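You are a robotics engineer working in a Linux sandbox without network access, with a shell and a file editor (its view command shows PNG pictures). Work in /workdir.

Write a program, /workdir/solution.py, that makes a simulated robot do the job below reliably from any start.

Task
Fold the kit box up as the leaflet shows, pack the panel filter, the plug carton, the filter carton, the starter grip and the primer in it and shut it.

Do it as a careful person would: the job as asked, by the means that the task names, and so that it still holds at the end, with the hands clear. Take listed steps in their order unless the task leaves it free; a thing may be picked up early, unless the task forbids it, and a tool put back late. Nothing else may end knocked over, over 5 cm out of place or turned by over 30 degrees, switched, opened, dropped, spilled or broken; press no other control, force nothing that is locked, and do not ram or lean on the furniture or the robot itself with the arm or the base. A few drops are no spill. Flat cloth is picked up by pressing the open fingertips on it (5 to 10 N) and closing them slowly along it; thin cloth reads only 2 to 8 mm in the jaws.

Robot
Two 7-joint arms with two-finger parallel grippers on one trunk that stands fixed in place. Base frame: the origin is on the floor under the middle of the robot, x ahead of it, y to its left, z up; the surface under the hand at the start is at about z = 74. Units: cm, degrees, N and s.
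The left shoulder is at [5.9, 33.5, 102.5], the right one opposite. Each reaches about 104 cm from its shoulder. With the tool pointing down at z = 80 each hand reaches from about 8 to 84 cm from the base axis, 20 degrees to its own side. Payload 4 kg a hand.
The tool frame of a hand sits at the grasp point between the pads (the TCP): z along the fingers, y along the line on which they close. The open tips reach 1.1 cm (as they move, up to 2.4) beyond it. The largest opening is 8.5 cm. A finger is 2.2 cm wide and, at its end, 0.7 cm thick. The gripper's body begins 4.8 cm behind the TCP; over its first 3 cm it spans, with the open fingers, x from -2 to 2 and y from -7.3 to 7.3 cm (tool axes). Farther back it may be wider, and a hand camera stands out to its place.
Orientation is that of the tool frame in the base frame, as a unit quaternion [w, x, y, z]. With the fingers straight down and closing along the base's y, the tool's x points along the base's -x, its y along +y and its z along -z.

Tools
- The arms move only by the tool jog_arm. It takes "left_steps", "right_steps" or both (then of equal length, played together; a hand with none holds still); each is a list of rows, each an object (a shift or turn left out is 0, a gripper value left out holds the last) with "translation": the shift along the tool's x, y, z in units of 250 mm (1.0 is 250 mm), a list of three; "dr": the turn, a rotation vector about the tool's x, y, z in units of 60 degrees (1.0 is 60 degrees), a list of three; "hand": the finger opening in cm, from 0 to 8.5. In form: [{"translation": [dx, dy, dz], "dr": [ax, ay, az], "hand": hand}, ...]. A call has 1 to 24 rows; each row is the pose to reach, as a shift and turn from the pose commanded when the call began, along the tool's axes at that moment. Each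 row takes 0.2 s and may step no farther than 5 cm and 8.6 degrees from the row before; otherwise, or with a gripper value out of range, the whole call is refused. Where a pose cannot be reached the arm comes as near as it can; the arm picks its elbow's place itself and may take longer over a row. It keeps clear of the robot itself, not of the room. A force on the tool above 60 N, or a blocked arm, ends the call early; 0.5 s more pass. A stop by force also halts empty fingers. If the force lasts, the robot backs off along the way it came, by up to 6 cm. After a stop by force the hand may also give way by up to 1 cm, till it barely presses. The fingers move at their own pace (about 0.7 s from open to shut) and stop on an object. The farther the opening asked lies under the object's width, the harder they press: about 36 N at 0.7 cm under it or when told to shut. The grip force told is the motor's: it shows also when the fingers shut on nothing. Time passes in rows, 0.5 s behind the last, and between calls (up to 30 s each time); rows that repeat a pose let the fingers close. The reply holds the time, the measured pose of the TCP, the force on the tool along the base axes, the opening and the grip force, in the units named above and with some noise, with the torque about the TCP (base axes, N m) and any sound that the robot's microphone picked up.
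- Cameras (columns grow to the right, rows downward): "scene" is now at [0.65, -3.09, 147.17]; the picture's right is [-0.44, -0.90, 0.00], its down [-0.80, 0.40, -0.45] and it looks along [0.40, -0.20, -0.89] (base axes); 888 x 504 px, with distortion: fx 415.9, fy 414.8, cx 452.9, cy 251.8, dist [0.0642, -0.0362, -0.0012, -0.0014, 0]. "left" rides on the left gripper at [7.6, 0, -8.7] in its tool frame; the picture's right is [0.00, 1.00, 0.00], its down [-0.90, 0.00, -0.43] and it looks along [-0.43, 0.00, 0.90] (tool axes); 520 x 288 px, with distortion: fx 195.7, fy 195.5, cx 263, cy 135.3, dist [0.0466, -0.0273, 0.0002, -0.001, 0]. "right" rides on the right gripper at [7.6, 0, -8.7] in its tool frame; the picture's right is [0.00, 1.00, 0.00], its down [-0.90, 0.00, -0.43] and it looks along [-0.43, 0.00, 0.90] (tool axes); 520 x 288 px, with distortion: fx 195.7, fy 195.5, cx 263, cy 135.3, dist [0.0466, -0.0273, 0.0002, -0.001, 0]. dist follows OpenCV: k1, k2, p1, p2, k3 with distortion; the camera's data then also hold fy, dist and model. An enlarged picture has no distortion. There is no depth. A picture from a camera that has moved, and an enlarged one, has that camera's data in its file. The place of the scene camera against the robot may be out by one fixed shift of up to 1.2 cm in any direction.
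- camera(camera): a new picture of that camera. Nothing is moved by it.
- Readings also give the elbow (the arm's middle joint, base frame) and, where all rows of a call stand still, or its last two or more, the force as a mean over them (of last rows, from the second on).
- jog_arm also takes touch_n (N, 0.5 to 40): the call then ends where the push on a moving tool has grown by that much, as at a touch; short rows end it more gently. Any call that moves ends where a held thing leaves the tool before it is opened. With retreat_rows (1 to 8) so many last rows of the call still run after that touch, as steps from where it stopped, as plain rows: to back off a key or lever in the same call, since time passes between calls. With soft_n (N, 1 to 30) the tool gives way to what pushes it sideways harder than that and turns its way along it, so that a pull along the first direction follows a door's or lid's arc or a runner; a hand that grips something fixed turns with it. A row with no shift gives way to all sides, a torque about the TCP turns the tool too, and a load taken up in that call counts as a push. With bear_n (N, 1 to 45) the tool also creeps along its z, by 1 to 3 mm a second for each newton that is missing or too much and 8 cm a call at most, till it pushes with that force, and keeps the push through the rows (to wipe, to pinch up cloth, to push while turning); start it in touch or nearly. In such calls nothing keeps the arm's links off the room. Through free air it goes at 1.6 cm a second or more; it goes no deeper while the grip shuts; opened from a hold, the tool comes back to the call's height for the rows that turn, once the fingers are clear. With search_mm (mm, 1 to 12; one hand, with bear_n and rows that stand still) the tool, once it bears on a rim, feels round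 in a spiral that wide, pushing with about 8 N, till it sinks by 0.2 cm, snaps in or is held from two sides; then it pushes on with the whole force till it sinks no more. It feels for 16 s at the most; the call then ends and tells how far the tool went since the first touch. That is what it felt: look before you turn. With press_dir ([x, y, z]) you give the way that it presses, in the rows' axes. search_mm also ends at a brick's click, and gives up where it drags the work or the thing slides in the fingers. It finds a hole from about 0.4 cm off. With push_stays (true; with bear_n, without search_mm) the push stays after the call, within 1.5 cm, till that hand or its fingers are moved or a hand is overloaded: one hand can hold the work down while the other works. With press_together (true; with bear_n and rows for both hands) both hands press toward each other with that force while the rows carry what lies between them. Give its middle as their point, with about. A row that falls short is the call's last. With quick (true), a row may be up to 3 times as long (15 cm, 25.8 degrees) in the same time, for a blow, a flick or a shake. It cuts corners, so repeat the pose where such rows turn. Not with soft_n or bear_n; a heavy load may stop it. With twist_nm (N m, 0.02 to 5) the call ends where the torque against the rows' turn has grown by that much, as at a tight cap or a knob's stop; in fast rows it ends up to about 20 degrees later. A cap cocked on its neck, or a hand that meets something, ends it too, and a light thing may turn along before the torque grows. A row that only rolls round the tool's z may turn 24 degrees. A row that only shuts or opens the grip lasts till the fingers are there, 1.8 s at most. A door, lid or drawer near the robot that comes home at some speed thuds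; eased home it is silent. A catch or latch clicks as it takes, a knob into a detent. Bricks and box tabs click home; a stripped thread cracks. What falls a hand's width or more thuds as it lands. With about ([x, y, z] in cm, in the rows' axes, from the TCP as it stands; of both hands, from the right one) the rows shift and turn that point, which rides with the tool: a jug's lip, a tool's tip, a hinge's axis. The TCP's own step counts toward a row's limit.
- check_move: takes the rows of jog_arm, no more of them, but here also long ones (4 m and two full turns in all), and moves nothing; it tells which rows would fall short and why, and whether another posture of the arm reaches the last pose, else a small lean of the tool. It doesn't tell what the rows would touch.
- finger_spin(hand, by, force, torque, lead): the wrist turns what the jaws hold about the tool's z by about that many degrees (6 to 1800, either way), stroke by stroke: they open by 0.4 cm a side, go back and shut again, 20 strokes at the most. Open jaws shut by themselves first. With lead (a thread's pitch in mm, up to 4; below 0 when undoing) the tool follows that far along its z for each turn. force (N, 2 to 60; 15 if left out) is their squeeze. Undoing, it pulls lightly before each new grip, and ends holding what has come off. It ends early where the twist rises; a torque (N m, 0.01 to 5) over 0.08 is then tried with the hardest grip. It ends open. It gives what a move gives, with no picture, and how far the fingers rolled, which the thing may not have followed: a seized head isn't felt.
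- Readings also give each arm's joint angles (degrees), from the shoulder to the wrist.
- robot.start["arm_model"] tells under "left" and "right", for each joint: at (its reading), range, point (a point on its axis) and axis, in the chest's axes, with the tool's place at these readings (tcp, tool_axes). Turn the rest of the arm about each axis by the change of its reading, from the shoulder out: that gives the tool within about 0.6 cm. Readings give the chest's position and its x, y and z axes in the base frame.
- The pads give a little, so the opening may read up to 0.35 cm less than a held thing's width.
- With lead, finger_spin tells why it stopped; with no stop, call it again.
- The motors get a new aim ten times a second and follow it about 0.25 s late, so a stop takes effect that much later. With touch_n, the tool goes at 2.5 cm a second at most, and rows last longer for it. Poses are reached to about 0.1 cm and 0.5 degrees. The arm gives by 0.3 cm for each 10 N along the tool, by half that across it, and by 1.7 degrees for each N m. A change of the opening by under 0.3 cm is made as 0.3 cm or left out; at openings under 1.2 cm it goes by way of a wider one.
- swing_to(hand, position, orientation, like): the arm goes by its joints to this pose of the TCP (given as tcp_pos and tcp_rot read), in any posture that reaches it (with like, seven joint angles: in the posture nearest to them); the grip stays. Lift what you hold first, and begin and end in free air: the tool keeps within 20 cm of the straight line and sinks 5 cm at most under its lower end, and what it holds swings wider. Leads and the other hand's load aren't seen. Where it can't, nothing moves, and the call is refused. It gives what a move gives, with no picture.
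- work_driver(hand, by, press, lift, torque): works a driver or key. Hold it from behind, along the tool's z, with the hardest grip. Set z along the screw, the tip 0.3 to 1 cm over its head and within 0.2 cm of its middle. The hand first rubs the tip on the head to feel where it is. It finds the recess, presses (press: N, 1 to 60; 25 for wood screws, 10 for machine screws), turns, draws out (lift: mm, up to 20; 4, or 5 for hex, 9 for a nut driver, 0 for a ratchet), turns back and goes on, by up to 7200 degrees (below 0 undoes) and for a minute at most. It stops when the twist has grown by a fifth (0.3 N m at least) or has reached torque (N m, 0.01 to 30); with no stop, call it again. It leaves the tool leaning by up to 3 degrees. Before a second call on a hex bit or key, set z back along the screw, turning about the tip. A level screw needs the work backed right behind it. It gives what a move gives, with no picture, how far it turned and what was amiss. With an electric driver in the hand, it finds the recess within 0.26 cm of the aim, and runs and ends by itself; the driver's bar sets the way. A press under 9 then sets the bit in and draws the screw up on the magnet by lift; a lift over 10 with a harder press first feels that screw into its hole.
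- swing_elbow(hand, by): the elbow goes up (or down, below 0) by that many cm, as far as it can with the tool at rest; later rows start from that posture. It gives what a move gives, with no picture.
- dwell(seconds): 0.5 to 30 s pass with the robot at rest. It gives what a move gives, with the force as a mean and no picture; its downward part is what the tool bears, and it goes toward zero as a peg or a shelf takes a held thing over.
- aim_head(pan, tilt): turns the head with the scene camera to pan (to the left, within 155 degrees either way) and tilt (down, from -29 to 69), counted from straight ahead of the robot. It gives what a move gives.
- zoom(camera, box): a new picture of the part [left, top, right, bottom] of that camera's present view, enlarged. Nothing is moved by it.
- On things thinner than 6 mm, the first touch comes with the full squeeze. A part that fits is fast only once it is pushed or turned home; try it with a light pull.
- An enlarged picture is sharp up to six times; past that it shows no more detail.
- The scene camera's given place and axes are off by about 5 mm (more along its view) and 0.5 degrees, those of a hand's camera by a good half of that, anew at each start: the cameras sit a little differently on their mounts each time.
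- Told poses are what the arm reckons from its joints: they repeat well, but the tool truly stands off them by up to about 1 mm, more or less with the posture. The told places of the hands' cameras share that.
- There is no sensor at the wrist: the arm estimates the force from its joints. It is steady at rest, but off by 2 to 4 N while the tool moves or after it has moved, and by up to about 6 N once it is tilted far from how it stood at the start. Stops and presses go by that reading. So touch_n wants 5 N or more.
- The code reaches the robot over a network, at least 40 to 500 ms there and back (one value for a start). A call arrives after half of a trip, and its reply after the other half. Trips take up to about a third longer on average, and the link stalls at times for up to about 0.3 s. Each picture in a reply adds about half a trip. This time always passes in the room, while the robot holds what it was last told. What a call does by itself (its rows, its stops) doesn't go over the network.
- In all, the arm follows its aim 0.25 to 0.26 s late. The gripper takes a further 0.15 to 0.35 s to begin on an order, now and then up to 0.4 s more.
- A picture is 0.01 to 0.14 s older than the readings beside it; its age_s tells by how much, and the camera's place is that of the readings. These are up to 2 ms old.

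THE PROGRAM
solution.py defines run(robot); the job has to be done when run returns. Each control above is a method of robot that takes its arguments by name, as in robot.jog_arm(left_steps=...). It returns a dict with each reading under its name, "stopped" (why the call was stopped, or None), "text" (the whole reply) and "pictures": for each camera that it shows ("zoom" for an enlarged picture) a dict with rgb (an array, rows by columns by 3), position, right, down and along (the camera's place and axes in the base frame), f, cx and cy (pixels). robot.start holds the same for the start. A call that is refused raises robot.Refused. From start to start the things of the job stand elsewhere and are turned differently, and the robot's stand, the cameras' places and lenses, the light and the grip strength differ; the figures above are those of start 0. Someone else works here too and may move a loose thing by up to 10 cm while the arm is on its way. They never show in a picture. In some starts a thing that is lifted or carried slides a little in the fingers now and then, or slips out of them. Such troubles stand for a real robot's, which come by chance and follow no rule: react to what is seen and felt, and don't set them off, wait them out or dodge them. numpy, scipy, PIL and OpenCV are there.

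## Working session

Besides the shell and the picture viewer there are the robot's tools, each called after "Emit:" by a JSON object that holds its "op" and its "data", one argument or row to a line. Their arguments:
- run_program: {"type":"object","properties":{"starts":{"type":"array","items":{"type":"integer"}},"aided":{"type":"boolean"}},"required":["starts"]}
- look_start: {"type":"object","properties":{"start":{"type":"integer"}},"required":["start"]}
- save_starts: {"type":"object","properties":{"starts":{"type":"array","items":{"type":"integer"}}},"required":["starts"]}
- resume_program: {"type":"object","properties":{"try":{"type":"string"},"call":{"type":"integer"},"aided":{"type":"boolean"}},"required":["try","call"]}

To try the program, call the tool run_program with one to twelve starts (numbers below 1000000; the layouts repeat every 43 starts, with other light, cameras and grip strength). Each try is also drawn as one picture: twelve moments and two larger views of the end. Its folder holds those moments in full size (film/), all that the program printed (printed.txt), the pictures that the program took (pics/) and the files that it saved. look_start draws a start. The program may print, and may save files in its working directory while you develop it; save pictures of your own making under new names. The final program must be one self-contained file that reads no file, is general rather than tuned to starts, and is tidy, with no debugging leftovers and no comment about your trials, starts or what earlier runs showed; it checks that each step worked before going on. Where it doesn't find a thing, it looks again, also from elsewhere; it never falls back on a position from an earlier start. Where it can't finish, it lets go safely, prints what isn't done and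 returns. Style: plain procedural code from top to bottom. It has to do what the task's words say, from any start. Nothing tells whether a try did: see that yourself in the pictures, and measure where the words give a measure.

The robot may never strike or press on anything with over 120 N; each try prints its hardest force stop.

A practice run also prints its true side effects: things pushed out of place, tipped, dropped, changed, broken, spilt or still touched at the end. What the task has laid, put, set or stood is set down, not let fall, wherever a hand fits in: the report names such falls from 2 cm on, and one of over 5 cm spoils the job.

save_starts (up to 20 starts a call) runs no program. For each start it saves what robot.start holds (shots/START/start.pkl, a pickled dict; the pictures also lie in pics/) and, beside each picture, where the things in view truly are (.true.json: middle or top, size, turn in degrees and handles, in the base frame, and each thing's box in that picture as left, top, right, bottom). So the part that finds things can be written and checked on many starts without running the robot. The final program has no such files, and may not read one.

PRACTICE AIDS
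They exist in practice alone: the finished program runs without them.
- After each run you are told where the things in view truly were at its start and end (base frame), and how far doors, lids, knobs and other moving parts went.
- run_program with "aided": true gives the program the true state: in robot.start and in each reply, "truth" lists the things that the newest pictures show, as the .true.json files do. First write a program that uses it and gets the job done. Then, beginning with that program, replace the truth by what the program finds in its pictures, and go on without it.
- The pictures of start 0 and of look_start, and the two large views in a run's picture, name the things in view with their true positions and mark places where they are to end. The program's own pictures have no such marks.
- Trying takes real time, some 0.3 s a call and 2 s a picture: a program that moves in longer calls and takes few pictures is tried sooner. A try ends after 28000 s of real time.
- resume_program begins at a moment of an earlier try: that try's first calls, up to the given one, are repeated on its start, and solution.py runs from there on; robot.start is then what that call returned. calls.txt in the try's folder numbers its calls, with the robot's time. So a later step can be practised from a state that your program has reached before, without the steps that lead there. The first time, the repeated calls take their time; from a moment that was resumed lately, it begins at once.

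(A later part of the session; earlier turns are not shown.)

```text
truly, at the start (base frame, cm): kit box middle [41.5, 2.9, 74.1], turned -122.0 degrees; panel filter middle [63.0, 21.1, 75.0], turned 12.0 degrees; kit box inside top [41.6, 2.8, 74.3], turned -122.0 degrees; plug carton middle [42.8, 28.6, 75.1], turned 130.0 degrees; filter carton middle [46.3, -37.5, 75.1], turned 91.0 degrees; starter grip middle [31.6, -32.6, 74.9], turned 34.0 degrees; primer middle [32.2, 26.9, 75.1], turned 44.0 degrees; kit box right lid wing middle [51.6, -16.6, 74.1], turned to 0.0 degrees (shut 90.0, open 0.0); kit box right back ear middle [43.1, -12.4, 74.1], turned to 0.0 degrees (shut 90.0, open 0.0); kit box lid middle [57.3, -7.1, 74.1], turned to -0.0 degrees (shut 90.0, open 0.0); kit box left front ear middle [39.8, 18.4, 74.1], turned to -0.0 degrees (shut 90.0, open 0.0); kit box lid flap middle [64.6, -11.8, 74.1], turned to 0.0 degrees (shut 90.0, open 0.0); kit box back wall middle [49.6, -2.3, 74.1], turned to -0.0 degrees (shut 90.0, open 0.0); kit box left side middle [48.0, 13.1, 74.1], turned to 0.0 degrees (shut 90.0, open 0.0); kit box right side middle [35.0, -7.3, 74.1], turned to 0.0 degrees (shut 90.0, open 0.0); kit box left lid wing middle [63.5, 2.0, 74.1], turned to 0.0 degrees (shut 90.0, open 0.0)
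truly, at the end (base frame, cm): kit box middle [45.1, 2.0, 74.1], turned -101.0 degrees; kit box inside top [45.2, 1.9, 74.3], turned -101.0 degrees; kit box right side middle [43.1, -7.5, 76.6], turned to 89.5 degrees (shut 90.0, open 0.0); kit box right lid wing middle [43.7, -7.1, 77.0], turned to 91.1 degrees (shut 90.0, open 0.0); kit box left side middle [47.0, 11.4, 76.6], turned to 89.5 degrees (shut 90.0, open 0.0); kit box left lid wing middle [47.3, 10.9, 77.0], turned to 90.1 degrees (shut 90.0, open 0.0); kit box right front ear middle [37.0, -3.3, 76.6], turned to 89.6 degrees (shut 90.0, open 0.0); kit box right back ear middle [50.4, -6.2, 76.6], turned to 89.8 degrees (shut 90.0, open 0.0); kit box left back ear middle [53.1, 7.4, 76.6], turned to 89.7 degrees (shut 90.0, open 0.0); kit box wall top middle [38.4, 3.3, 79.1], turned to 74.1 degrees (shut 90.0, open 0.0); kit box lid middle [45.8, 1.8, 78.9], turned to 94.0 degrees (shut 90.0, open 0.0); kit box inner wall middle [38.7, 3.2, 76.8], turned to 104.7 degrees (shut 90.0, open 0.0); kit box lid flap middle [39.2, 3.1, 76.7], turned to 85.8 degrees (shut 90.0, open 0.0); kit box front wall middle [38.0, 3.4, 76.6], turned to 89.7 degrees (shut 90.0, open 0.0); kit box back wall middle [52.2, 0.5, 76.6], turned to 87.5 degrees (shut 90.0, open 0.0); leaflet middle [70.9, -42.8, 87.3], turned -106.0 degrees
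truly, parts that move: kit box right lid wing turns from 90 (shut) to 0 (open) degrees: 0 at the start, 0 to 172 on the way, 91.1 at the end; kit box right back ear turns from 90 (shut) to 0 (open) degrees: 0 at the start, -36.4 to 155.6 on the way, 89.8 at the end; kit box lid turns from 90 (shut) to 0 (open) degrees: -0 at the start, -0 to 94 on the way, 94 at the end; kit box left front ear turns from 90 (shut) to 0 (open) degrees: -0 at the start, -34.4 to 159.8 on the way, 89.6 at the end; kit box lid flap turns from 90 (shut) to 0 (open) degrees: 0 at the start, 0 to 106.5 on the way, 85.8 at the end; kit box back wall turns from 90 (shut) to 0 (open) degrees: -0 at the start, -0 to 90.5 on the way, 87.5 at the end; kit box left side turns from 90 (shut) to 0 (open) degrees: 0 at the start, 0 to 149 on the way, 89.5 at the end; kit box right side turns from 90 (shut) to 0 (open) degrees: 0 at the start, 0 to 149.6 on the way, 89.5 at the end
The kit box is folded, packed and shut.

start 30124: the program ran to its end; ended at 834 s after 428 calls; force stops 0; side effects: none; picture: runs/101_start30124/film.png
truly, at the start (base frame, cm): kit box middle [44.9, -6.4, 74.1], turned -90.0 degrees; panel filter middle [25.0, 10.6, 75.0], turned -55.0 degrees; kit box inside top [45.1, -6.4, 74.3], turned -90.0 degrees; plug carton middle [61.4, 18.5, 75.1], turned -29.0 degrees; filter carton middle [47.5, -27.6, 75.1], turned -145.0 degrees; starter grip middle [35.4, -29.0, 74.9], turned -172.0 degrees; primer middle [24.5, 27.8, 75.1], turned 161.0 degrees; leaflet middle [64.8, -46.2, 87.3], turned -86.0 degrees; kit box right back ear middle [54.6, -18.4, 74.1], turned to 0.0 degrees (shut 90.0, open 0.0); kit box left back ear middle [54.5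, 5.7, 74.1], turned to 0.0 degrees (shut 90.0, open 0.0); kit box right side middle [45.0, -18.5, 74.1], turned to 0.0 degrees (shut 90.0, open 0.0); kit box left side middle [44.9, 5.7, 74.1], turned to 0.0 degrees (shut 90.0, open 0.0); kit box right lid wing middle [64.0, -17.4, 74.1], turned to 0.0 degrees (shut 90.0, open 0.0); kit box left lid wing middle [63.9, 4.7, 74.1], turned to 0.0 degrees (shut 90.0, open 0.0); kit box left front ear middle [35.2, 5.7, 74.1], turned to -0.0 degrees (shut 90.0, open 0.0); kit box right front ear middle [35.2, -18.5, 74.1], turned to -0.0 degrees (shut 90.0, open 0.0)
truly, at the end (base frame, cm): kit box middle [44.4, 5.8, 74.1], turned -78.0 degrees; panel filter middle [41.9, 10.4, 75.3], turned 13.0 degrees; kit box inside top [44.5, 5.8, 74.3], turned -78.0 degrees; plug carton middle [48.7, 3.1, 75.4], turned -77.0 degrees; filter carton middle [44.2, -0.1, 75.4], turned -167.0 degrees; starter grip middle [43.2, 4.7, 75.2], turned -167.0 degrees; primer middle [47.2, 11.7, 75.4], turned 171.0 degrees; kit box left side middle [42.3, 15.3, 76.6], turned to 89.5 degrees (shut 90.0, open 0.0); kit box left lid wing middle [42.8, 14.9, 77.0], turned to 89.2 degrees (shut 90.0, open 0.0); kit box right side middle [46.5, -3.6, 76.6], turned to 89.5 degrees (shut 90.0, open 0.0); kit box right lid wing middle [46.8, -3.1, 77.0], turned to 89.2 degrees (shut 90.0, open 0.0); kit box right front ear middle [39.2, -2.3, 76.6], turned to 89.6 degrees (shut 90.0, open 0.0); kit box left front ear middle [36.2, 10.9, 76.6], turned to 89.6 degrees (shut 90.0, open 0.0); kit box left back ear middle [49.5, 14.0, 76.6], turned to 89.8 degrees (shut 90.0, open 0.0); kit box right back ear middle [52.5, 0.5, 76.6], turned to 89.8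 degrees (shut 90.0, open 0.0); kit box wall top middle [37.7, 4.3, 79.2], turned to 74.0 degrees (shut 90.0, open 0.0)
truly, parts that move: kit box right back ear turns from 90 (shut) to 0 (open) degrees: 0 at the start, -37.4 to 154.6 on the way, 89.8 at the end; kit box left back ear turns from 90 (shut) to 0 (open) degrees: 0 at the start, -33.5 to 156.6 on the way, 89.8 at the end; kit box right side turns from 90 (shut) to 0 (open) degrees: 0 at the start, 0 to 149.9 on the way, 89.5 at the end; kit box left side turns from 90 (shut) to 0 (open) degrees: 0 at the start, 0 to 148.8 on the way, 89.5 at the end; kit box right lid wing turns from 90 (shut) to 0 (open) degrees: 0 at the start, 0 to 169.9 on the way, 89.2 at the end; kit box left lid wing turns from 90 (shut) to 0 (open) degrees: 0 at the start, 0 to 169.1 on the way, 89.2 at the end; kit box left front ear turns from 90 (shut) to 0 (open) degrees: -0 at the start, -33.6 to 158.8 on the way, 89.6 at the end; kit box right front ear turns from 90 (shut) to 0 (open) degrees: -0 at the start, -37.5 to 156.3 on the way, 89.6 at the end
The kit box is folded, packed and shut.

start 30987: the program ran to its end; ended at 835 s after 421 calls; force stops 0; side effects: none; picture: runs/101_start30987/film.png
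truly, at the start (base frame, cm): kit box middle [53.1, 9.8, 74.1], turned -85.0 degrees; panel filter middle [48.4, 36.3, 75.0], turned 116.0 degrees; kit box inside top [53.2, 9.8, 74.3], turned -85.0 degrees; plug carton middle [61.7, 46.0, 75.1], turned 128.0 degrees; filter carton middle [58.1, -18.9, 75.1], turned 43.0 degrees; starter grip middle [39.0, -14.3, 74.9], turned 13.0 degrees; primer middle [70.7, 29.3, 75.1], turned 13.0 degrees; kit box right front ear middle [44.4, -3.1, 74.1], turned to -0.0 degrees (shut 90.0, open 0.0); kit box inner wall middle [38.0, 8.5, 74.1], turned to -0.0 degrees (shut 90.0, open 0.0); kit box wall top middle [40.7, 8.7, 74.1], turned to -0.0 degrees (shut 90.0, open 0.0); kit box front wall middle [43.5, 8.9, 74.1], turned to -0.0 degrees (shut 90.0, open 0.0); kit box right side middle [54.1, -2.3, 74.1], turned to 0.0 degrees (shut 90.0, open 0.0); kit box left side middle [52.0, 21.8, 74.1], turned to 0.0 degrees (shut 90.0, open 0.0); kit box left back ear middle [61.5, 22.6, 74.1], turned to 0.0 degrees (shut 90.0, open 0.0); kit box left front ear middle [42.3, 21.0, 74.1], turned to -0.0 degrees (shut 90.0, open 0.0); kit box left lid wing middle [71.1, 22.4, 74.1], turned to 0.0 degrees (shut 90.0, open 0.0)
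truly, at the end (base frame, cm): kit box middle [47.2, 10.2, 74.1], turned -78.0 degrees; panel filter middle [44.7, 14.8, 75.3], turned -167.0 degrees; kit box inside top [47.3, 10.2, 74.3], turned -78.0 degrees; plug carton middle [51.3, 7.3, 75.4], turned 103.0 degrees; filter carton middle [47.0, 4.3, 75.4], turned 12.0 degrees; starter grip middle [45.7, 9.1, 75.2], turned 12.0 degrees; primer middle [49.9, 16.0, 75.4], turned 25.0 degrees; kit box left side middle [45.1, 19.7, 76.6], turned to 89.3 degrees (shut 90.0, open 0.0); kit box left lid wing middle [45.6, 19.3, 77.2], turned to 89.2 degrees (shut 90.0, open 0.0); kit box right side middle [49.2, 0.8, 76.6], turned to 89.3 degrees (shut 90.0, open 0.0); kit box right lid wing middle [49.6, 1.3, 77.2], turned to 89.2 degrees (shut 90.0, open 0.0); kit box right front ear middle [41.9, 2.1, 76.6], turned to 89.6 degrees (shut 90.0, open 0.0); kit box left front ear middle [39.0, 15.3, 76.6], turned to 89.6 degrees (shut 90.0, open 0.0); kit box left back ear middle [52.3, 18.4, 76.6], turned to 89.7 degrees (shut 90.0, open 0.0); kit box right back ear middle [55.3, 4.9, 76.6], turned to 89.7 degrees (shut 90.0, open 0.0); kit box wall top middle [40.5, 8.7, 79.1], turned to 74.5 degrees (shut 90.0, open 0.0)
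truly, parts that move: kit box right front ear turns from 90 (shut) to 0 (open) degrees: -0 at the start, -31.3 to 156.8 on the way, 89.6 at the end; kit box inner wall turns from 90 (shut) to 0 (open) degrees: -0 at the start, -0 to 138.5 on the way, 104.4 at the end; kit box wall top turns from 90 (shut) to 0 (open) degrees: -0 at the start, -0 to 79.8 on the way, 74.5 at the end; kit box front wall turns from 90 (shut) to 0 (open) degrees: -0 at the start, -0 to 91.7 on the way, 89.7 at the end; kit box right side turns from 90 (shut) to 0 (open) degrees: 0 at the start, 0 to 148.2 on the way, 89.3 at the end; kit box left side turns from 90 (shut) to 0 (open) degrees: 0 at the start, 0 to 148.7 on the way, 89.3 at the end; kit box left back ear turns from 90 (shut) to 0 (open) degrees: 0 at the start, -33 to 155.9 on the way, 89.7 at the end; kit box left front ear turns from 90 (shut) to 0 (open) degrees: -0 at the start, -33.1 to 156.1 on the way, 89.6 at the end
The kit box is folded, packed and shut.
```

```bash
cd /workdir && cat > tmp/ends.py <<'E'
import cv2,glob,numpy as np,os,sys
ds=sorted(glob.glob(f'runs/{sys.argv[1]}_start*'))
ims=[]
for d in ds:
    zs=sorted(glob.glob(d+'/pics/*_zoom.png'))
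    for z in (zs[-5],zs[-1]):
        im=cv2.resize(cv2.imread(z),(330,187),interpolation=cv2.INTER_AREA); cv2.putText(im,d.split('start')[1],(4,16),0,0.5,(0,255,255),2); ims.append(im)
while len(ims)%4: ims.append(ims[0]*0)
cv2.imwrite('tmp/m2.png',np.vstack([np.hstack(ims[i:i+4]) for i in range(0,len(ims),4)]))
E
python3 tmp/ends.py 101
```

```text
(no output)
```

View /workdir/tmp/m2.png

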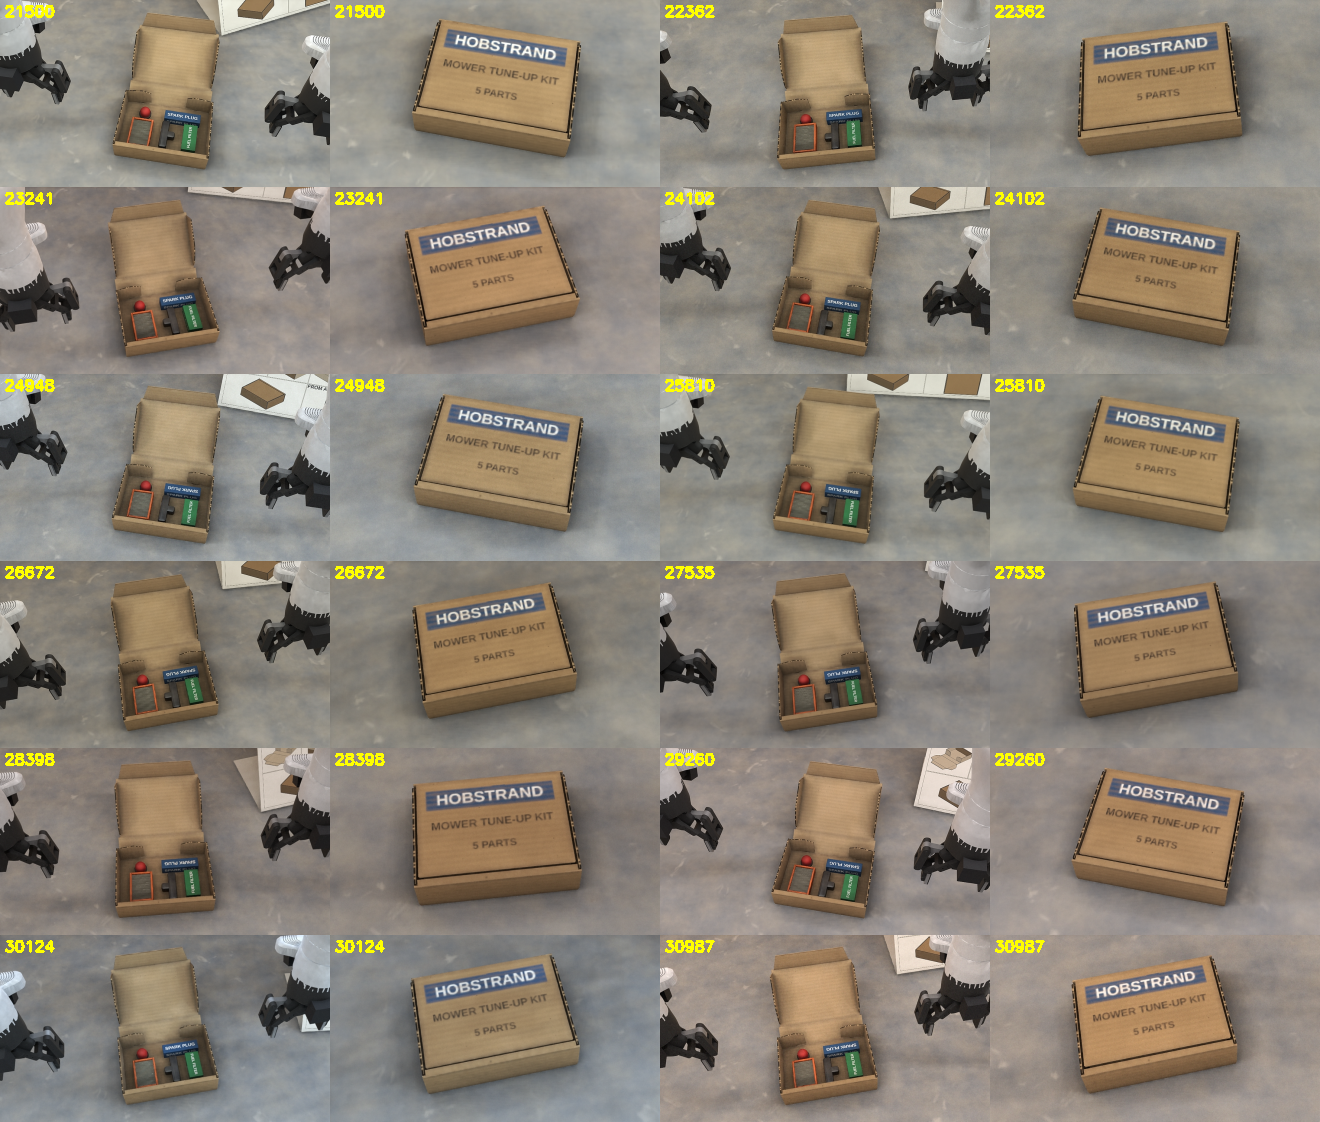

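Emit:
{"op": "run_program", "data": {
  "starts": [34428,35291,36152,37014,37875,38737,39599,40460,41321,42182,43038,43890]
}}

```text
start 34428: the program ran to its end; ended at 878 s after 447 calls; force stops 0; side effects: none; picture: runs/102_start34428/film.png
truly, at the start (base frame, cm): kit box middle [39.8, -4.4, 74.1], turned -83.0 degrees; panel filter middle [39.6, 20.4, 75.0], turned -79.0 degrees; kit box inside top [40.0, -4.4, 74.3], turned -83.0 degrees; plug carton middle [72.5, 13.6, 75.1], turned -1.0 degrees; filter carton middle [56.3, -26.7, 75.1], turned 148.0 degrees; starter grip middle [38.1, -26.1, 74.9], turned 92.0 degrees; primer middle [43.9, 30.6, 75.1], turned -135.0 degrees; kit box right back ear middle [50.7, -15.4, 74.1], turned to 0.0 degrees (shut 90.0, open 0.0); kit box right lid wing middle [60.0, -13.2, 74.1], turned to 0.0 degrees (shut 90.0, open 0.0); kit box right side middle [41.2, -16.5, 74.1], turned to 0.0 degrees (shut 90.0, open 0.0); kit box back wall middle [49.4, -3.3, 74.1], turned to -0.0 degrees (shut 90.0, open 0.0); kit box lid middle [58.4, -2.3, 74.1], turned to -0.0 degrees (shut 90.0, open 0.0); kit box right front ear middle [31.5, -17.6, 74.1], turned to -0.0 degrees (shut 90.0, open 0.0); kit box left back ear middle [48.0, 8.7, 74.1], turned to 0.0 degrees (shut 90.0, open 0.0); kit box left side middle [38.4, 7.6, 74.1], turned to 0.0 degrees (shut 90.0, open 0.0); leaflet middle [88.3, -34.1, 87.3], turned -102.0 degrees
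truly, at the end (base frame, cm): kit box middle [43.4, -3.9, 74.1], turned -103.0 degrees; kit box inside top [43.6, -3.9, 74.3], turned -103.0 degrees; kit box right side middle [41.3, -13.3, 76.6], turned to 89.4 degrees (shut 90.0, open 0.0); kit box right lid wing middle [41.8, -12.9, 77.1], turned to 89.3 degrees (shut 90.0, open 0.0); kit box left side middle [45.6, 5.6, 76.6], turned to 89.4 degrees (shut 90.0, open 0.0); kit box left lid wing middle [46.0, 5.0, 77.1], turned to 89.3 degrees (shut 90.0, open 0.0); kit box left front ear middle [38.3, 4.3, 76.6], turned to 89.6 degrees (shut 90.0, open 0.0); kit box right front ear middle [35.3, -8.9, 76.6], turned to 89.6 degrees (shut 90.0, open 0.0); kit box right back ear middle [48.5, -12.2, 76.6], turned to 89.7 degrees (shut 90.0, open 0.0); kit box left back ear middle [51.7, 1.3, 76.6], turned to 89.7 degrees (shut 90.0, open 0.0); kit box wall top middle [36.8, -2.3, 79.1], turned to 75.7 degrees (shut 90.0, open 0.0); kit box lid middle [44.1, -4.0, 78.9], turned to 93.6 degrees (shut 90.0, open 0.0); kit box inner wall middle [37.1, -2.4, 76.8], turned to 103.2 degrees (shut 90.0, open 0.0); kit box lid flap middle [37.6, -2.5, 76.8], turned to 86.1 degrees (shut 90.0, open 0.0); kit box front wall middle [36.5, -2.2, 76.6], turned to 89.6 degrees (shut 90.0, open 0.0); kit box back wall middle [50.5, -5.5, 76.6], turned to 87.5 degrees (shut 90.0, open 0.0)
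truly, parts that move: kit box right back ear turns from 90 (shut) to 0 (open) degrees: 0 at the start, -31 to 155.5 on the way, 89.7 at the end; kit box right lid wing turns from 90 (shut) to 0 (open) degrees: 0 at the start, 0 to 171.5 on the way, 89.3 at the end; kit box right side turns from 90 (shut) to 0 (open) degrees: 0 at the start, 0 to 148.1 on the way, 89.4 at the end; kit box back wall turns from 90 (shut) to 0 (open) degrees: -0 at the start, -0.1 to 90.5 on the way, 87.5 at the end; kit box lid turns from 90 (shut) to 0 (open) degrees: -0 at the start, -0.1 to 93.6 on the way, 93.6 at the end; kit box right front ear turns from 90 (shut) to 0 (open) degrees: -0 at the start, -31.1 to 158.4 on the way, 89.6 at the end; kit box left back ear turns from 90 (shut) to 0 (open) degrees: 0 at the start, -39.1 to 156.5 on the way, 89.7 at the end; kit box left side turns from 90 (shut) to 0 (open) degrees: 0 at the start, 0 to 150.4 on the way, 89.4 at the end
Trouble on the way to roll the front wall in: the inner wall is not rolled in.
The kit box is folded, packed and shut.

start 35291: the program ran to its end; ended at 893 s after 410 calls; force stops 0; side effects: none; picture: runs/102_start35291/film.png
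truly, at the start (base frame, cm): kit box middle [48.9, 11.0, 74.1], turned -96.0 degrees; panel filter middle [37.1, 43.9, 75.0], turned -57.0 degrees; kit box inside top [49.0, 11.0, 74.3], turned -96.0 degrees; plug carton middle [29.8, 24.0, 75.1], turned -117.0 degrees; filter carton middle [34.7, -16.3, 75.1], turned -72.0 degrees; starter grip middle [33.0, -26.9, 74.9], turned -155.0 degrees; primer middle [32.7, 35.6, 75.1], turned -98.0 degrees; kit box right side middle [47.6, -1.0, 74.1], turned to 0.0 degrees (shut 90.0, open 0.0); kit box right front ear middle [37.9, 0.1, 74.1], turned to -0.0 degrees (shut 90.0, open 0.0); kit box right back ear middle [57.1, -2.0, 74.1], turned to 0.0 degrees (shut 90.0, open 0.0); kit box left front ear middle [40.5, 24.1, 74.1], turned to -0.0 degrees (shut 90.0, open 0.0); kit box left side middle [50.2, 23.1, 74.1], turned to 0.0 degrees (shut 90.0, open 0.0); kit box left back ear middle [59.7, 22.0, 74.1], turned to 0.0 degrees (shut 90.0, open 0.0); kit box front wall middle [39.3, 12.1, 74.1], turned to -0.0 degrees (shut 90.0, open 0.0); leaflet middle [65.0, -31.9, 87.3], turned -70.0 degrees; kit box right lid wing middle [66.6, -2.0, 74.1], turned to 0.0 degrees (shut 90.0, open 0.0)
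truly, at the end (base frame, cm): kit box middle [45.1, 14.0, 74.1], turned -83.0 degrees; panel filter middle [43.3, 18.8, 75.3], turned 7.0 degrees; kit box inside top [45.3, 14.0, 74.3], turned -83.0 degrees; plug carton middle [49.3, 10.7, 75.4], turned -83.0 degrees; filter carton middle [44.4, 8.0, 75.4], turned -173.0 degrees; starter grip middle [44.1, 12.9, 75.2], turned -173.0 degrees; primer middle [48.5, 19.4, 75.4], turned -91.0 degrees; kit box left side middle [43.9, 23.6, 76.6], turned to 89.4 degrees (shut 90.0, open 0.0); kit box left lid wing middle [44.4, 23.2, 77.1], turned to 89.2 degrees (shut 90.0, open 0.0); kit box right side middle [46.3, 4.4, 76.6], turned to 89.4 degrees (shut 90.0, open 0.0); kit box right lid wing middle [46.7, 4.9, 77.1], turned to 88.9 degrees (shut 90.0, open 0.0); kit box right front ear middle [39.2, 6.5, 76.6], turned to 89.6 degrees (shut 90.0, open 0.0); kit box left front ear middle [37.5, 19.9, 76.6], turned to 89.6 degrees (shut 90.0, open 0.0); kit box left back ear middle [51.1, 21.7, 76.6], turned to 89.7 degrees (shut 90.0, open 0.0); kit box right back ear middle [52.7, 8.0, 76.6], turned to 89.7 degrees (shut 90.0, open 0.0); kit box wall top middle [38.3, 13.2, 79.1], turned to 76.1 degrees (shut 90.0, open 0.0)
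truly, parts that move: kit box right side turns from 90 (shut) to 0 (open) degrees: 0 at the start, 0 to 149.6 on the way, 89.4 at the end; kit box right front ear turns from 90 (shut) to 0 (open) degrees: -0 at the start, -36.4 to 156.1 on the way, 89.6 at the end; kit box right back ear turns from 90 (shut) to 0 (open) degrees: 0 at the start, -36.3 to 155.6 on the way, 89.7 at the end; kit box left front ear turns from 90 (shut) to 0 (open) degrees: -0 at the start, -34.3 to 156.9 on the way, 89.6 at the end; kit box left side turns from 90 (shut) to 0 (open) degrees: 0 at the start, 0 to 149 on the way, 89.4 at the end; kit box left back ear turns from 90 (shut) to 0 (open) degrees: 0 at the start, -34.2 to 158.3 on the way, 89.7 at the end; kit box front wall turns from 90 (shut) to 0 (open) degrees: -0 at the start, -0 to 92 on the way, 89.6 at the end; kit box right lid wing turns from 90 (shut) to 0 (open) degrees: 0 at the start, 0 to 167.5 on the way, 88.9 at the end
The kit box is folded, packed and shut.

start 36152: the program ran to its end; ended at 866 s after 429 calls; force stops 0; side effects: none; picture: runs/102_start36152/film.png
truly, at the start (base frame, cm): kit box middle [55.3, 13.8, 74.1], turned -25.0 degrees; panel filter middle [38.3, 30.3, 75.0], turned 81.0 degrees; kit box inside top [55.4, 14.0, 74.3], turned -25.0 degrees; plug carton middle [29.7, 31.0, 75.1], turned -44.0 degrees; filter carton middle [46.9, -19.2, 75.1], turned -150.0 degrees; starter grip middle [34.5, -4.1, 74.9], turned -27.0 degrees; primer middle [27.6, 40.7, 75.1], turned 173.0 degrees; kit box inner wall middle [49.0, 0.0, 74.1], turned to -0.0 degrees (shut 90.0, open 0.0); kit box wall top middle [50.1, 2.5, 74.1], turned to -0.0 degrees (shut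 90.0, open 0.0); kit box right front ear middle [62.2, -0.1, 74.1], turned to -0.0 degrees (shut 90.0, open 0.0); kit box front wall middle [51.3, 5.1, 74.1], turned to -0.0 degrees (shut 90.0, open 0.0); kit box right side middle [66.3, 8.7, 74.1], turned to 0.0 degrees (shut 90.0, open 0.0); kit box left lid wing middle [53.2, 35.7, 74.1], turned to 0.0 degrees (shut 90.0, open 0.0); kit box left front ear middle [40.3, 10.0, 74.1], turned to -0.0 degrees (shut 90.0, open 0.0); leaflet middle [67.8, -36.0, 87.3], turned -94.0 degrees; kit box lid flap middle [66.7, 38.7, 74.1], turned to 0.0 degrees (shut 90.0, open 0.0)
truly, at the end (base frame, cm): kit box middle [45.4, 12.1, 74.1], turned -77.0 degrees; panel filter middle [43.1, 16.7, 75.3], turned -167.0 degrees; kit box inside top [45.5, 12.1, 74.3], turned -77.0 degrees; plug carton middle [49.9, 9.3, 75.4], turned -77.0 degrees; filter carton middle [45.4, 6.1, 75.4], turned -167.0 degrees; starter grip middle [44.0, 10.9, 75.2], turned 12.0 degrees; primer middle [48.2, 17.7, 75.4], turned -174.0 degrees; kit box left side middle [43.3, 21.5, 76.6], turned to 89.6 degrees (shut 90.0, open 0.0); kit box left lid wing middle [43.8, 21.2, 77.0], turned to 89.3 degrees (shut 90.0, open 0.0); kit box right side middle [47.5, 2.6, 76.6], turned to 89.6 degrees (shut 90.0, open 0.0); kit box right lid wing middle [47.8, 3.1, 77.0], turned to 88.9 degrees (shut 90.0, open 0.0); kit box left front ear middle [37.2, 17.1, 76.6], turned to 89.6 degrees (shut 90.0, open 0.0); kit box right front ear middle [40.2, 4.0, 76.6], turned to 89.6 degrees (shut 90.0, open 0.0); kit box left back ear middle [50.5, 20.3, 76.6], turned to 89.8 degrees (shut 90.0, open 0.0); kit box right back ear middle [53.5, 6.8, 76.6], turned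 to 89.8 degrees (shut 90.0, open 0.0); kit box wall top middle [38.7, 10.6, 79.1], turned to 75.6 degrees (shut 90.0, open 0.0)
truly, parts that move: kit box inner wall turns from 90 (shut) to 0 (open) degrees: -0 at the start, -0 to 142.8 on the way, 103.3 at the end; kit box wall top turns from 90 (shut) to 0 (open) degrees: -0 at the start, -0 to 79.5 on the way, 75.6 at the end; kit box right front ear turns from 90 (shut) to 0 (open) degrees: -0 at the start, -31.3 to 157.9 on the way, 89.6 at the end; kit box front wall turns from 90 (shut) to 0 (open) degrees: -0 at the start, -0.1 to 91.7 on the way, 89.6 at the end; kit box right side turns from 90 (shut) to 0 (open) degrees: 0 at the start, 0 to 148.2 on the way, 89.6 at the end; kit box left lid wing turns from 90 (shut) to 0 (open) degrees: 0 at the start, 0 to 171.5 on the way, 89.3 at the end; kit box left front ear turns from 90 (shut) to 0 (open) degrees: -0 at the start, -38 to 157.5 on the way, 89.6 at the end; kit box lid flap turns from 90 (shut) to 0 (open) degrees: 0 at the start, 0 to 106.8 on the way, 85.4 at the end
The kit box is folded, packed and shut.

start 37014: the program ran to its end; ended at 1020 s after 431 calls; force stops 0; side effects: none; picture: runs/102_start37014/film.png
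truly, at the start (base frame, cm): kit box middle [46.0, 1.3, 74.1], turned -82.0 degrees; panel filter middle [35.2, 32.1, 75.0], turned -105.0 degrees; kit box inside top [46.1, 1.4, 74.3], turned -82.0 degrees; plug carton middle [49.7, 23.1, 75.1], turned 57.0 degrees; filter carton middle [52.4, -16.3, 75.1], turned -165.0 degrees; starter grip middle [31.7, -31.4, 74.9], turned -131.0 degrees; primer middle [46.7, 43.3, 75.1], turned -64.0 degrees; kit box right back ear middle [57.1, -9.3, 74.1], turned to 0.0 degrees (shut 90.0, open 0.0); kit box right side middle [47.7, -10.7, 74.1], turned to 0.0 degrees (shut 90.0, open 0.0); kit box back wall middle [55.5, 2.7, 74.1], turned to -0.0 degrees (shut 90.0, open 0.0); kit box right lid wing middle [66.4, -6.9, 74.1], turned to 0.0 degrees (shut 90.0, open 0.0); kit box right front ear middle [38.0, -12.0, 74.1], turned to -0.0 degrees (shut 90.0, open 0.0); kit box lid middle [64.5, 4.0, 74.1], turned to 0.0 degrees (shut 90.0, open 0.0); kit box front wall middle [36.4, 0.0, 74.1], turned to -0.0 degrees (shut 90.0, open 0.0); kit box wall top middle [33.7, -0.4, 74.1], turned to -0.0 degrees (shut 90.0, open 0.0); leaflet middle [74.3, -33.7, 87.3], turned -84.0 degrees
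truly, at the end (base frame, cm): kit box middle [45.2, 13.9, 74.1], turned -82.0 degrees; panel filter middle [43.1, 18.6, 75.3], turned 8.0 degrees; kit box inside top [45.3, 13.9, 74.3], turned -82.0 degrees; plug carton middle [49.2, 10.8, 75.4], turned -83.0 degrees; filter carton middle [44.5, 7.9, 75.4], turned -172.0 degrees; starter grip middle [43.9, 12.9, 75.2], turned -173.0 degrees; primer middle [48.6, 19.3, 75.4], turned -54.0 degrees; kit box left side middle [43.9, 23.5, 76.6], turned to 89.6 degrees (shut 90.0, open 0.0); kit box left lid wing middle [44.4, 23.1, 77.0], turned to 90.8 degrees (shut 90.0, open 0.0); kit box right side middle [46.5, 4.3, 76.6], turned to 89.6 degrees (shut 90.0, open 0.0); kit box right lid wing middle [46.9, 4.8, 77.0], turned to 89.2 degrees (shut 90.0, open 0.0); kit box right front ear middle [39.3, 6.3, 76.6], turned to 89.6 degrees (shut 90.0, open 0.0); kit box left front ear middle [37.5, 19.7, 76.6], turned to 89.6 degrees (shut 90.0, open 0.0); kit box left back ear middle [51.0, 21.7, 76.6], turned to 89.8 degrees (shut 90.0, open 0.0); kit box right back ear middle [52.9, 8.0, 76.6], turned to 89.8 degrees (shut 90.0, open 0.0); kit box wall top middle [38.4, 13.0, 79.1], turned to 76.8 degrees (shut 90.0, open 0.0)
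truly, parts that move: kit box right back ear turns from 90 (shut) to 0 (open) degrees: 0 at the start, -30.6 to 156 on the way, 89.8 at the end; kit box right side turns from 90 (shut) to 0 (open) degrees: 0 at the start, 0 to 148 on the way, 89.6 at the end; kit box back wall turns from 90 (shut) to 0 (open) degrees: -0 at the start, -0.1 to 90.5 on the way, 88.2 at the end; kit box right lid wing turns from 90 (shut) to 0 (open) degrees: 0 at the start, 0 to 168.3 on the way, 89.2 at the end; kit box right front ear turns from 90 (shut) to 0 (open) degrees: -0 at the start, -30.6 to 157.4 on the way, 89.6 at the end; kit box lid turns from 90 (shut) to 0 (open) degrees: 0 at the start, 0 to 94.4 on the way, 94.4 at the end; kit box front wall turns from 90 (shut) to 0 (open) degrees: -0 at the start, -0 to 90.7 on the way, 89.6 at the end; kit box wall top turns from 90 (shut) to 0 (open) degrees: -0 at the start, -0 to 80.4 on the way, 76.8 at the end
The kit box is folded, packed and shut.

start 37875: the program ran to its end; ended at 899 s after 440 calls; force stops 0; side effects: none; picture: runs/102_start37875/film.png
truly, at the start (base frame, cm): kit box middle [51.2, -3.9, 74.1], turned -68.0 degrees; panel filter middle [59.3, 24.0, 75.0], turned 155.0 degrees; kit box inside top [51.3, -3.8, 74.3], turned -68.0 degrees; plug carton middle [37.8, 16.2, 75.1], turned -161.0 degrees; filter carton middle [57.3, -36.5, 75.1], turned -8.0 degrees; starter grip middle [54.8, -26.1, 74.9], turned -1.0 degrees; primer middle [39.7, 23.6, 75.1], turned -150.0 degrees; kit box right front ear middle [46.8, -18.8, 74.1], turned to -0.0 degrees (shut 90.0, open 0.0); kit box right side middle [55.8, -15.1, 74.1], turned to 0.0 degrees (shut 90.0, open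 0.0); kit box front wall middle [42.3, -7.6, 74.1], turned to -0.0 degrees (shut 90.0, open 0.0); kit box wall top middle [39.7, -8.6, 74.1], turned to -0.0 degrees (shut 90.0, open 0.0); kit box inner wall middle [37.2, -9.7, 74.1], turned to -0.0 degrees (shut 90.0, open 0.0); kit box right back ear middle [64.7, -11.4, 74.1], turned to 0.0 degrees (shut 90.0, open 0.0); kit box left side middle [46.6, 7.3, 74.1], turned to 0.0 degrees (shut 90.0, open 0.0); kit box left back ear middle [55.4, 10.9, 74.1], turned to 0.0 degrees (shut 90.0, open 0.0); kit box left front ear middle [37.6, 3.6, 74.1], turned to -0.0 degrees (shut 90.0, open 0.0)
truly, at the end (base frame, cm): kit box middle [46.3, -4.1, 74.1], turned -97.0 degrees; kit box inside top [46.5, -4.2, 74.3], turned -97.0 degrees; kit box right side middle [45.2, -13.7, 76.6], turned to 89.6 degrees (shut 90.0, open 0.0); kit box left side middle [47.5, 5.5, 76.6], turned to 89.6 degrees (shut 90.0, open 0.0); kit box right lid wing middle [45.7, -13.3, 77.0], turned to 89.9 degrees (shut 90.0, open 0.0); kit box left lid wing middle [47.9, 5.0, 77.0], turned to 89.4 degrees (shut 90.0, open 0.0); kit box left front ear middle [40.3, 3.4, 76.6], turned to 89.6 degrees (shut 90.0, open 0.0); kit box right front ear middle [38.8, -10.0, 76.6], turned to 89.6 degrees (shut 90.0, open 0.0); kit box right back ear middle [52.3, -11.8, 76.6], turned to 89.7 degrees (shut 90.0, open 0.0); kit box left back ear middle [53.9, 1.9, 76.6], turned to 89.8 degrees (shut 90.0, open 0.0); kit box wall top middle [39.5, -3.3, 79.1], turned to 75.7 degrees (shut 90.0, open 0.0); kit box lid middle [47.0, -4.2, 78.8], turned to 94.3 degrees (shut 90.0, open 0.0); kit box inner wall middle [39.9, -3.4, 76.8], turned to 103.2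 degrees (shut 90.0, open 0.0); kit box front wall middle [39.2, -3.3, 76.6], turned to 89.6 degrees (shut 90.0, open 0.0); kit box lid flap middle [40.4, -3.4, 76.6], turned to 85.4 degrees (shut 90.0, open 0.0); kit box back wall middle [53.6, -5.0, 76.6], turned to 87.6 degrees (shut 90.0, open 0.0)
truly, parts that move: kit box right front ear turns from 90 (shut) to 0 (open) degrees: -0 at the start, -31.2 to 157.6 on the way, 89.6 at the end; kit box right side turns from 90 (shut) to 0 (open) degrees: 0 at the start, 0 to 148.2 on the way, 89.6 at the end; kit box front wall turns from 90 (shut) to 0 (open) degrees: -0 at the start, -0.1 to 91.7 on the way, 89.6 at the end; kit box wall top turns from 90 (shut) to 0 (open) degrees: -0 at the start, -0 to 80.2 on the way, 75.7 at the end; kit box inner wall turns from 90 (shut) to 0 (open) degrees: -0 at the start, -0 to 142.4 on the way, 103.2 at the end; kit box right back ear turns from 90 (shut) to 0 (open) degrees: 0 at the start, -31.1 to 156.3 on the way, 89.7 at the end; kit box left side turns from 90 (shut) to 0 (open) degrees: 0 at the start, 0 to 149.5 on the way, 89.6 at the end; kit box left back ear turns from 90 (shut) to 0 (open) degrees: 0 at the start, -36.2 to 155.7 on the way, 89.8 at the end
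Trouble on the way to pack the panel filter: the fingers meet something beside the panel filter.
The kit box is folded, packed and shut.

start 38737: the program ran to its end; ended at 1052 s after 476 calls; force stops 0; side effects: none; picture: runs/102_start38737/film.png
truly, at the start (base frame, cm): kit box middle [48.1, 3.9, 74.1], turned -82.0 degrees; panel filter middle [55.7, 38.0, 75.0], turned 112.0 degrees; kit box inside top [48.3, 3.9, 74.3], turned -82.0 degrees; plug carton middle [62.3, 26.4, 75.1], turned 23.0 degrees; filter carton middle [55.5, -28.2, 75.1], turned 127.0 degrees; starter grip middle [33.1, -11.4, 74.9], turned -99.0 degrees; primer middle [52.5, 23.9, 75.1], turned 143.0 degrees; kit box right side middle [49.7, -8.1, 74.1], turned to 0.0 degrees (shut 90.0, open 0.0); kit box right front ear middle [40.0, -9.4, 74.1], turned to -0.0 degrees (shut 90.0, open 0.0); kit box left back ear middle [56.0, 17.1, 74.1], turned to 0.0 degrees (shut 90.0, open 0.0); kit box front wall middle [38.5, 2.6, 74.1], turned to -0.0 degrees (shut 90.0, open 0.0); kit box left lid wing middle [65.5, 17.3, 74.1], turned to 0.0 degrees (shut 90.0, open 0.0); kit box wall top middle [35.8, 2.3, 74.1], turned to -0.0 degrees (shut 90.0, open 0.0); kit box right back ear middle [59.2, -6.8, 74.1], turned to 0.0 degrees (shut 90.0, open 0.0); kit box inner wall middle [33.1, 1.9, 74.1], turned to -0.0 degrees (shut 90.0, open 0.0); kit box left side middle [46.5, 15.9, 74.1], turned to 0.0 degrees (shut 90.0, open 0.0)
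truly, at the end (base frame, cm): kit box middle [43.4, 4.3, 74.1], turned -78.0 degrees; panel filter middle [41.2, 8.9, 75.3], turned -168.0 degrees; kit box inside top [43.6, 4.3, 74.3], turned -78.0 degrees; plug carton middle [47.7, 1.6, 75.4], turned -79.0 degrees; filter carton middle [43.3, -1.7, 75.4], turned 11.0 degrees; starter grip middle [42.3, 3.1, 75.2], turned -168.0 degrees; primer middle [46.3, 10.0, 75.4], turned 153.0 degrees; kit box left side middle [41.4, 13.7, 76.6], turned to 89.7 degrees (shut 90.0, open 0.0); kit box left lid wing middle [42.0, 13.3, 76.9], turned to 91.4 degrees (shut 90.0, open 0.0); kit box right side middle [45.5, -5.2, 76.6], turned to 89.7 degrees (shut 90.0, open 0.0); kit box right lid wing middle [45.9, -4.7, 76.9], turned to 89.4 degrees (shut 90.0, open 0.0); kit box right front ear middle [38.2, -3.8, 76.6], turned to 89.6 degrees (shut 90.0, open 0.0); kit box left front ear middle [35.3, 9.4, 76.6], turned to 89.6 degrees (shut 90.0, open 0.0); kit box left back ear middle [48.7, 12.4, 76.6], turned to 89.9 degrees (shut 90.0, open 0.0); kit box right back ear middle [51.6, -1.1, 76.6], turned to 89.9 degrees (shut 90.0, open 0.0); kit box wall top middle [36.8, 2.8, 79.2], turned to 73.8 degrees (shut 90.0, open 0.0)
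truly, parts that move: kit box right side turns from 90 (shut) to 0 (open) degrees: 0 at the start, 0 to 148.3 on the way, 89.7 at the end; kit box right front ear turns from 90 (shut) to 0 (open) degrees: -0 at the start, -31.6 to 159.5 on the way, 89.6 at the end; kit box left back ear turns from 90 (shut) to 0 (open) degrees: 0 at the start, -37 to 154.5 on the way, 89.9 at the end; kit box front wall turns from 90 (shut) to 0 (open) degrees: -0 at the start, -0 to 91.8 on the way, 89.7 at the end; kit box left lid wing turns from 90 (shut) to 0 (open) degrees: 0 at the start, 0 to 172 on the way, 91.4 at the end; kit box wall top turns from 90 (shut) to 0 (open) degrees: -0 at the start, -0 to 79.5 on the way, 73.8 at the end; kit box right back ear turns from 90 (shut) to 0 (open) degrees: 0 at the start, -31.6 to 157.5 on the way, 89.9 at the end; kit box inner wall turns from 90 (shut) to 0 (open) degrees: -0 at the start, -0 to 145 on the way, 105.1 at the end
Trouble on the way to pack the filter carton: the filter carton is not in the hand.
Trouble on the way to pack the filter carton: the filter carton slipped out of the hand.
The kit box is folded, packed and shut.

start 39599: the program ran to its end; ended at 905 s after 422 calls; force stops 0; side effects: none; picture: runs/102_start39599/film.png
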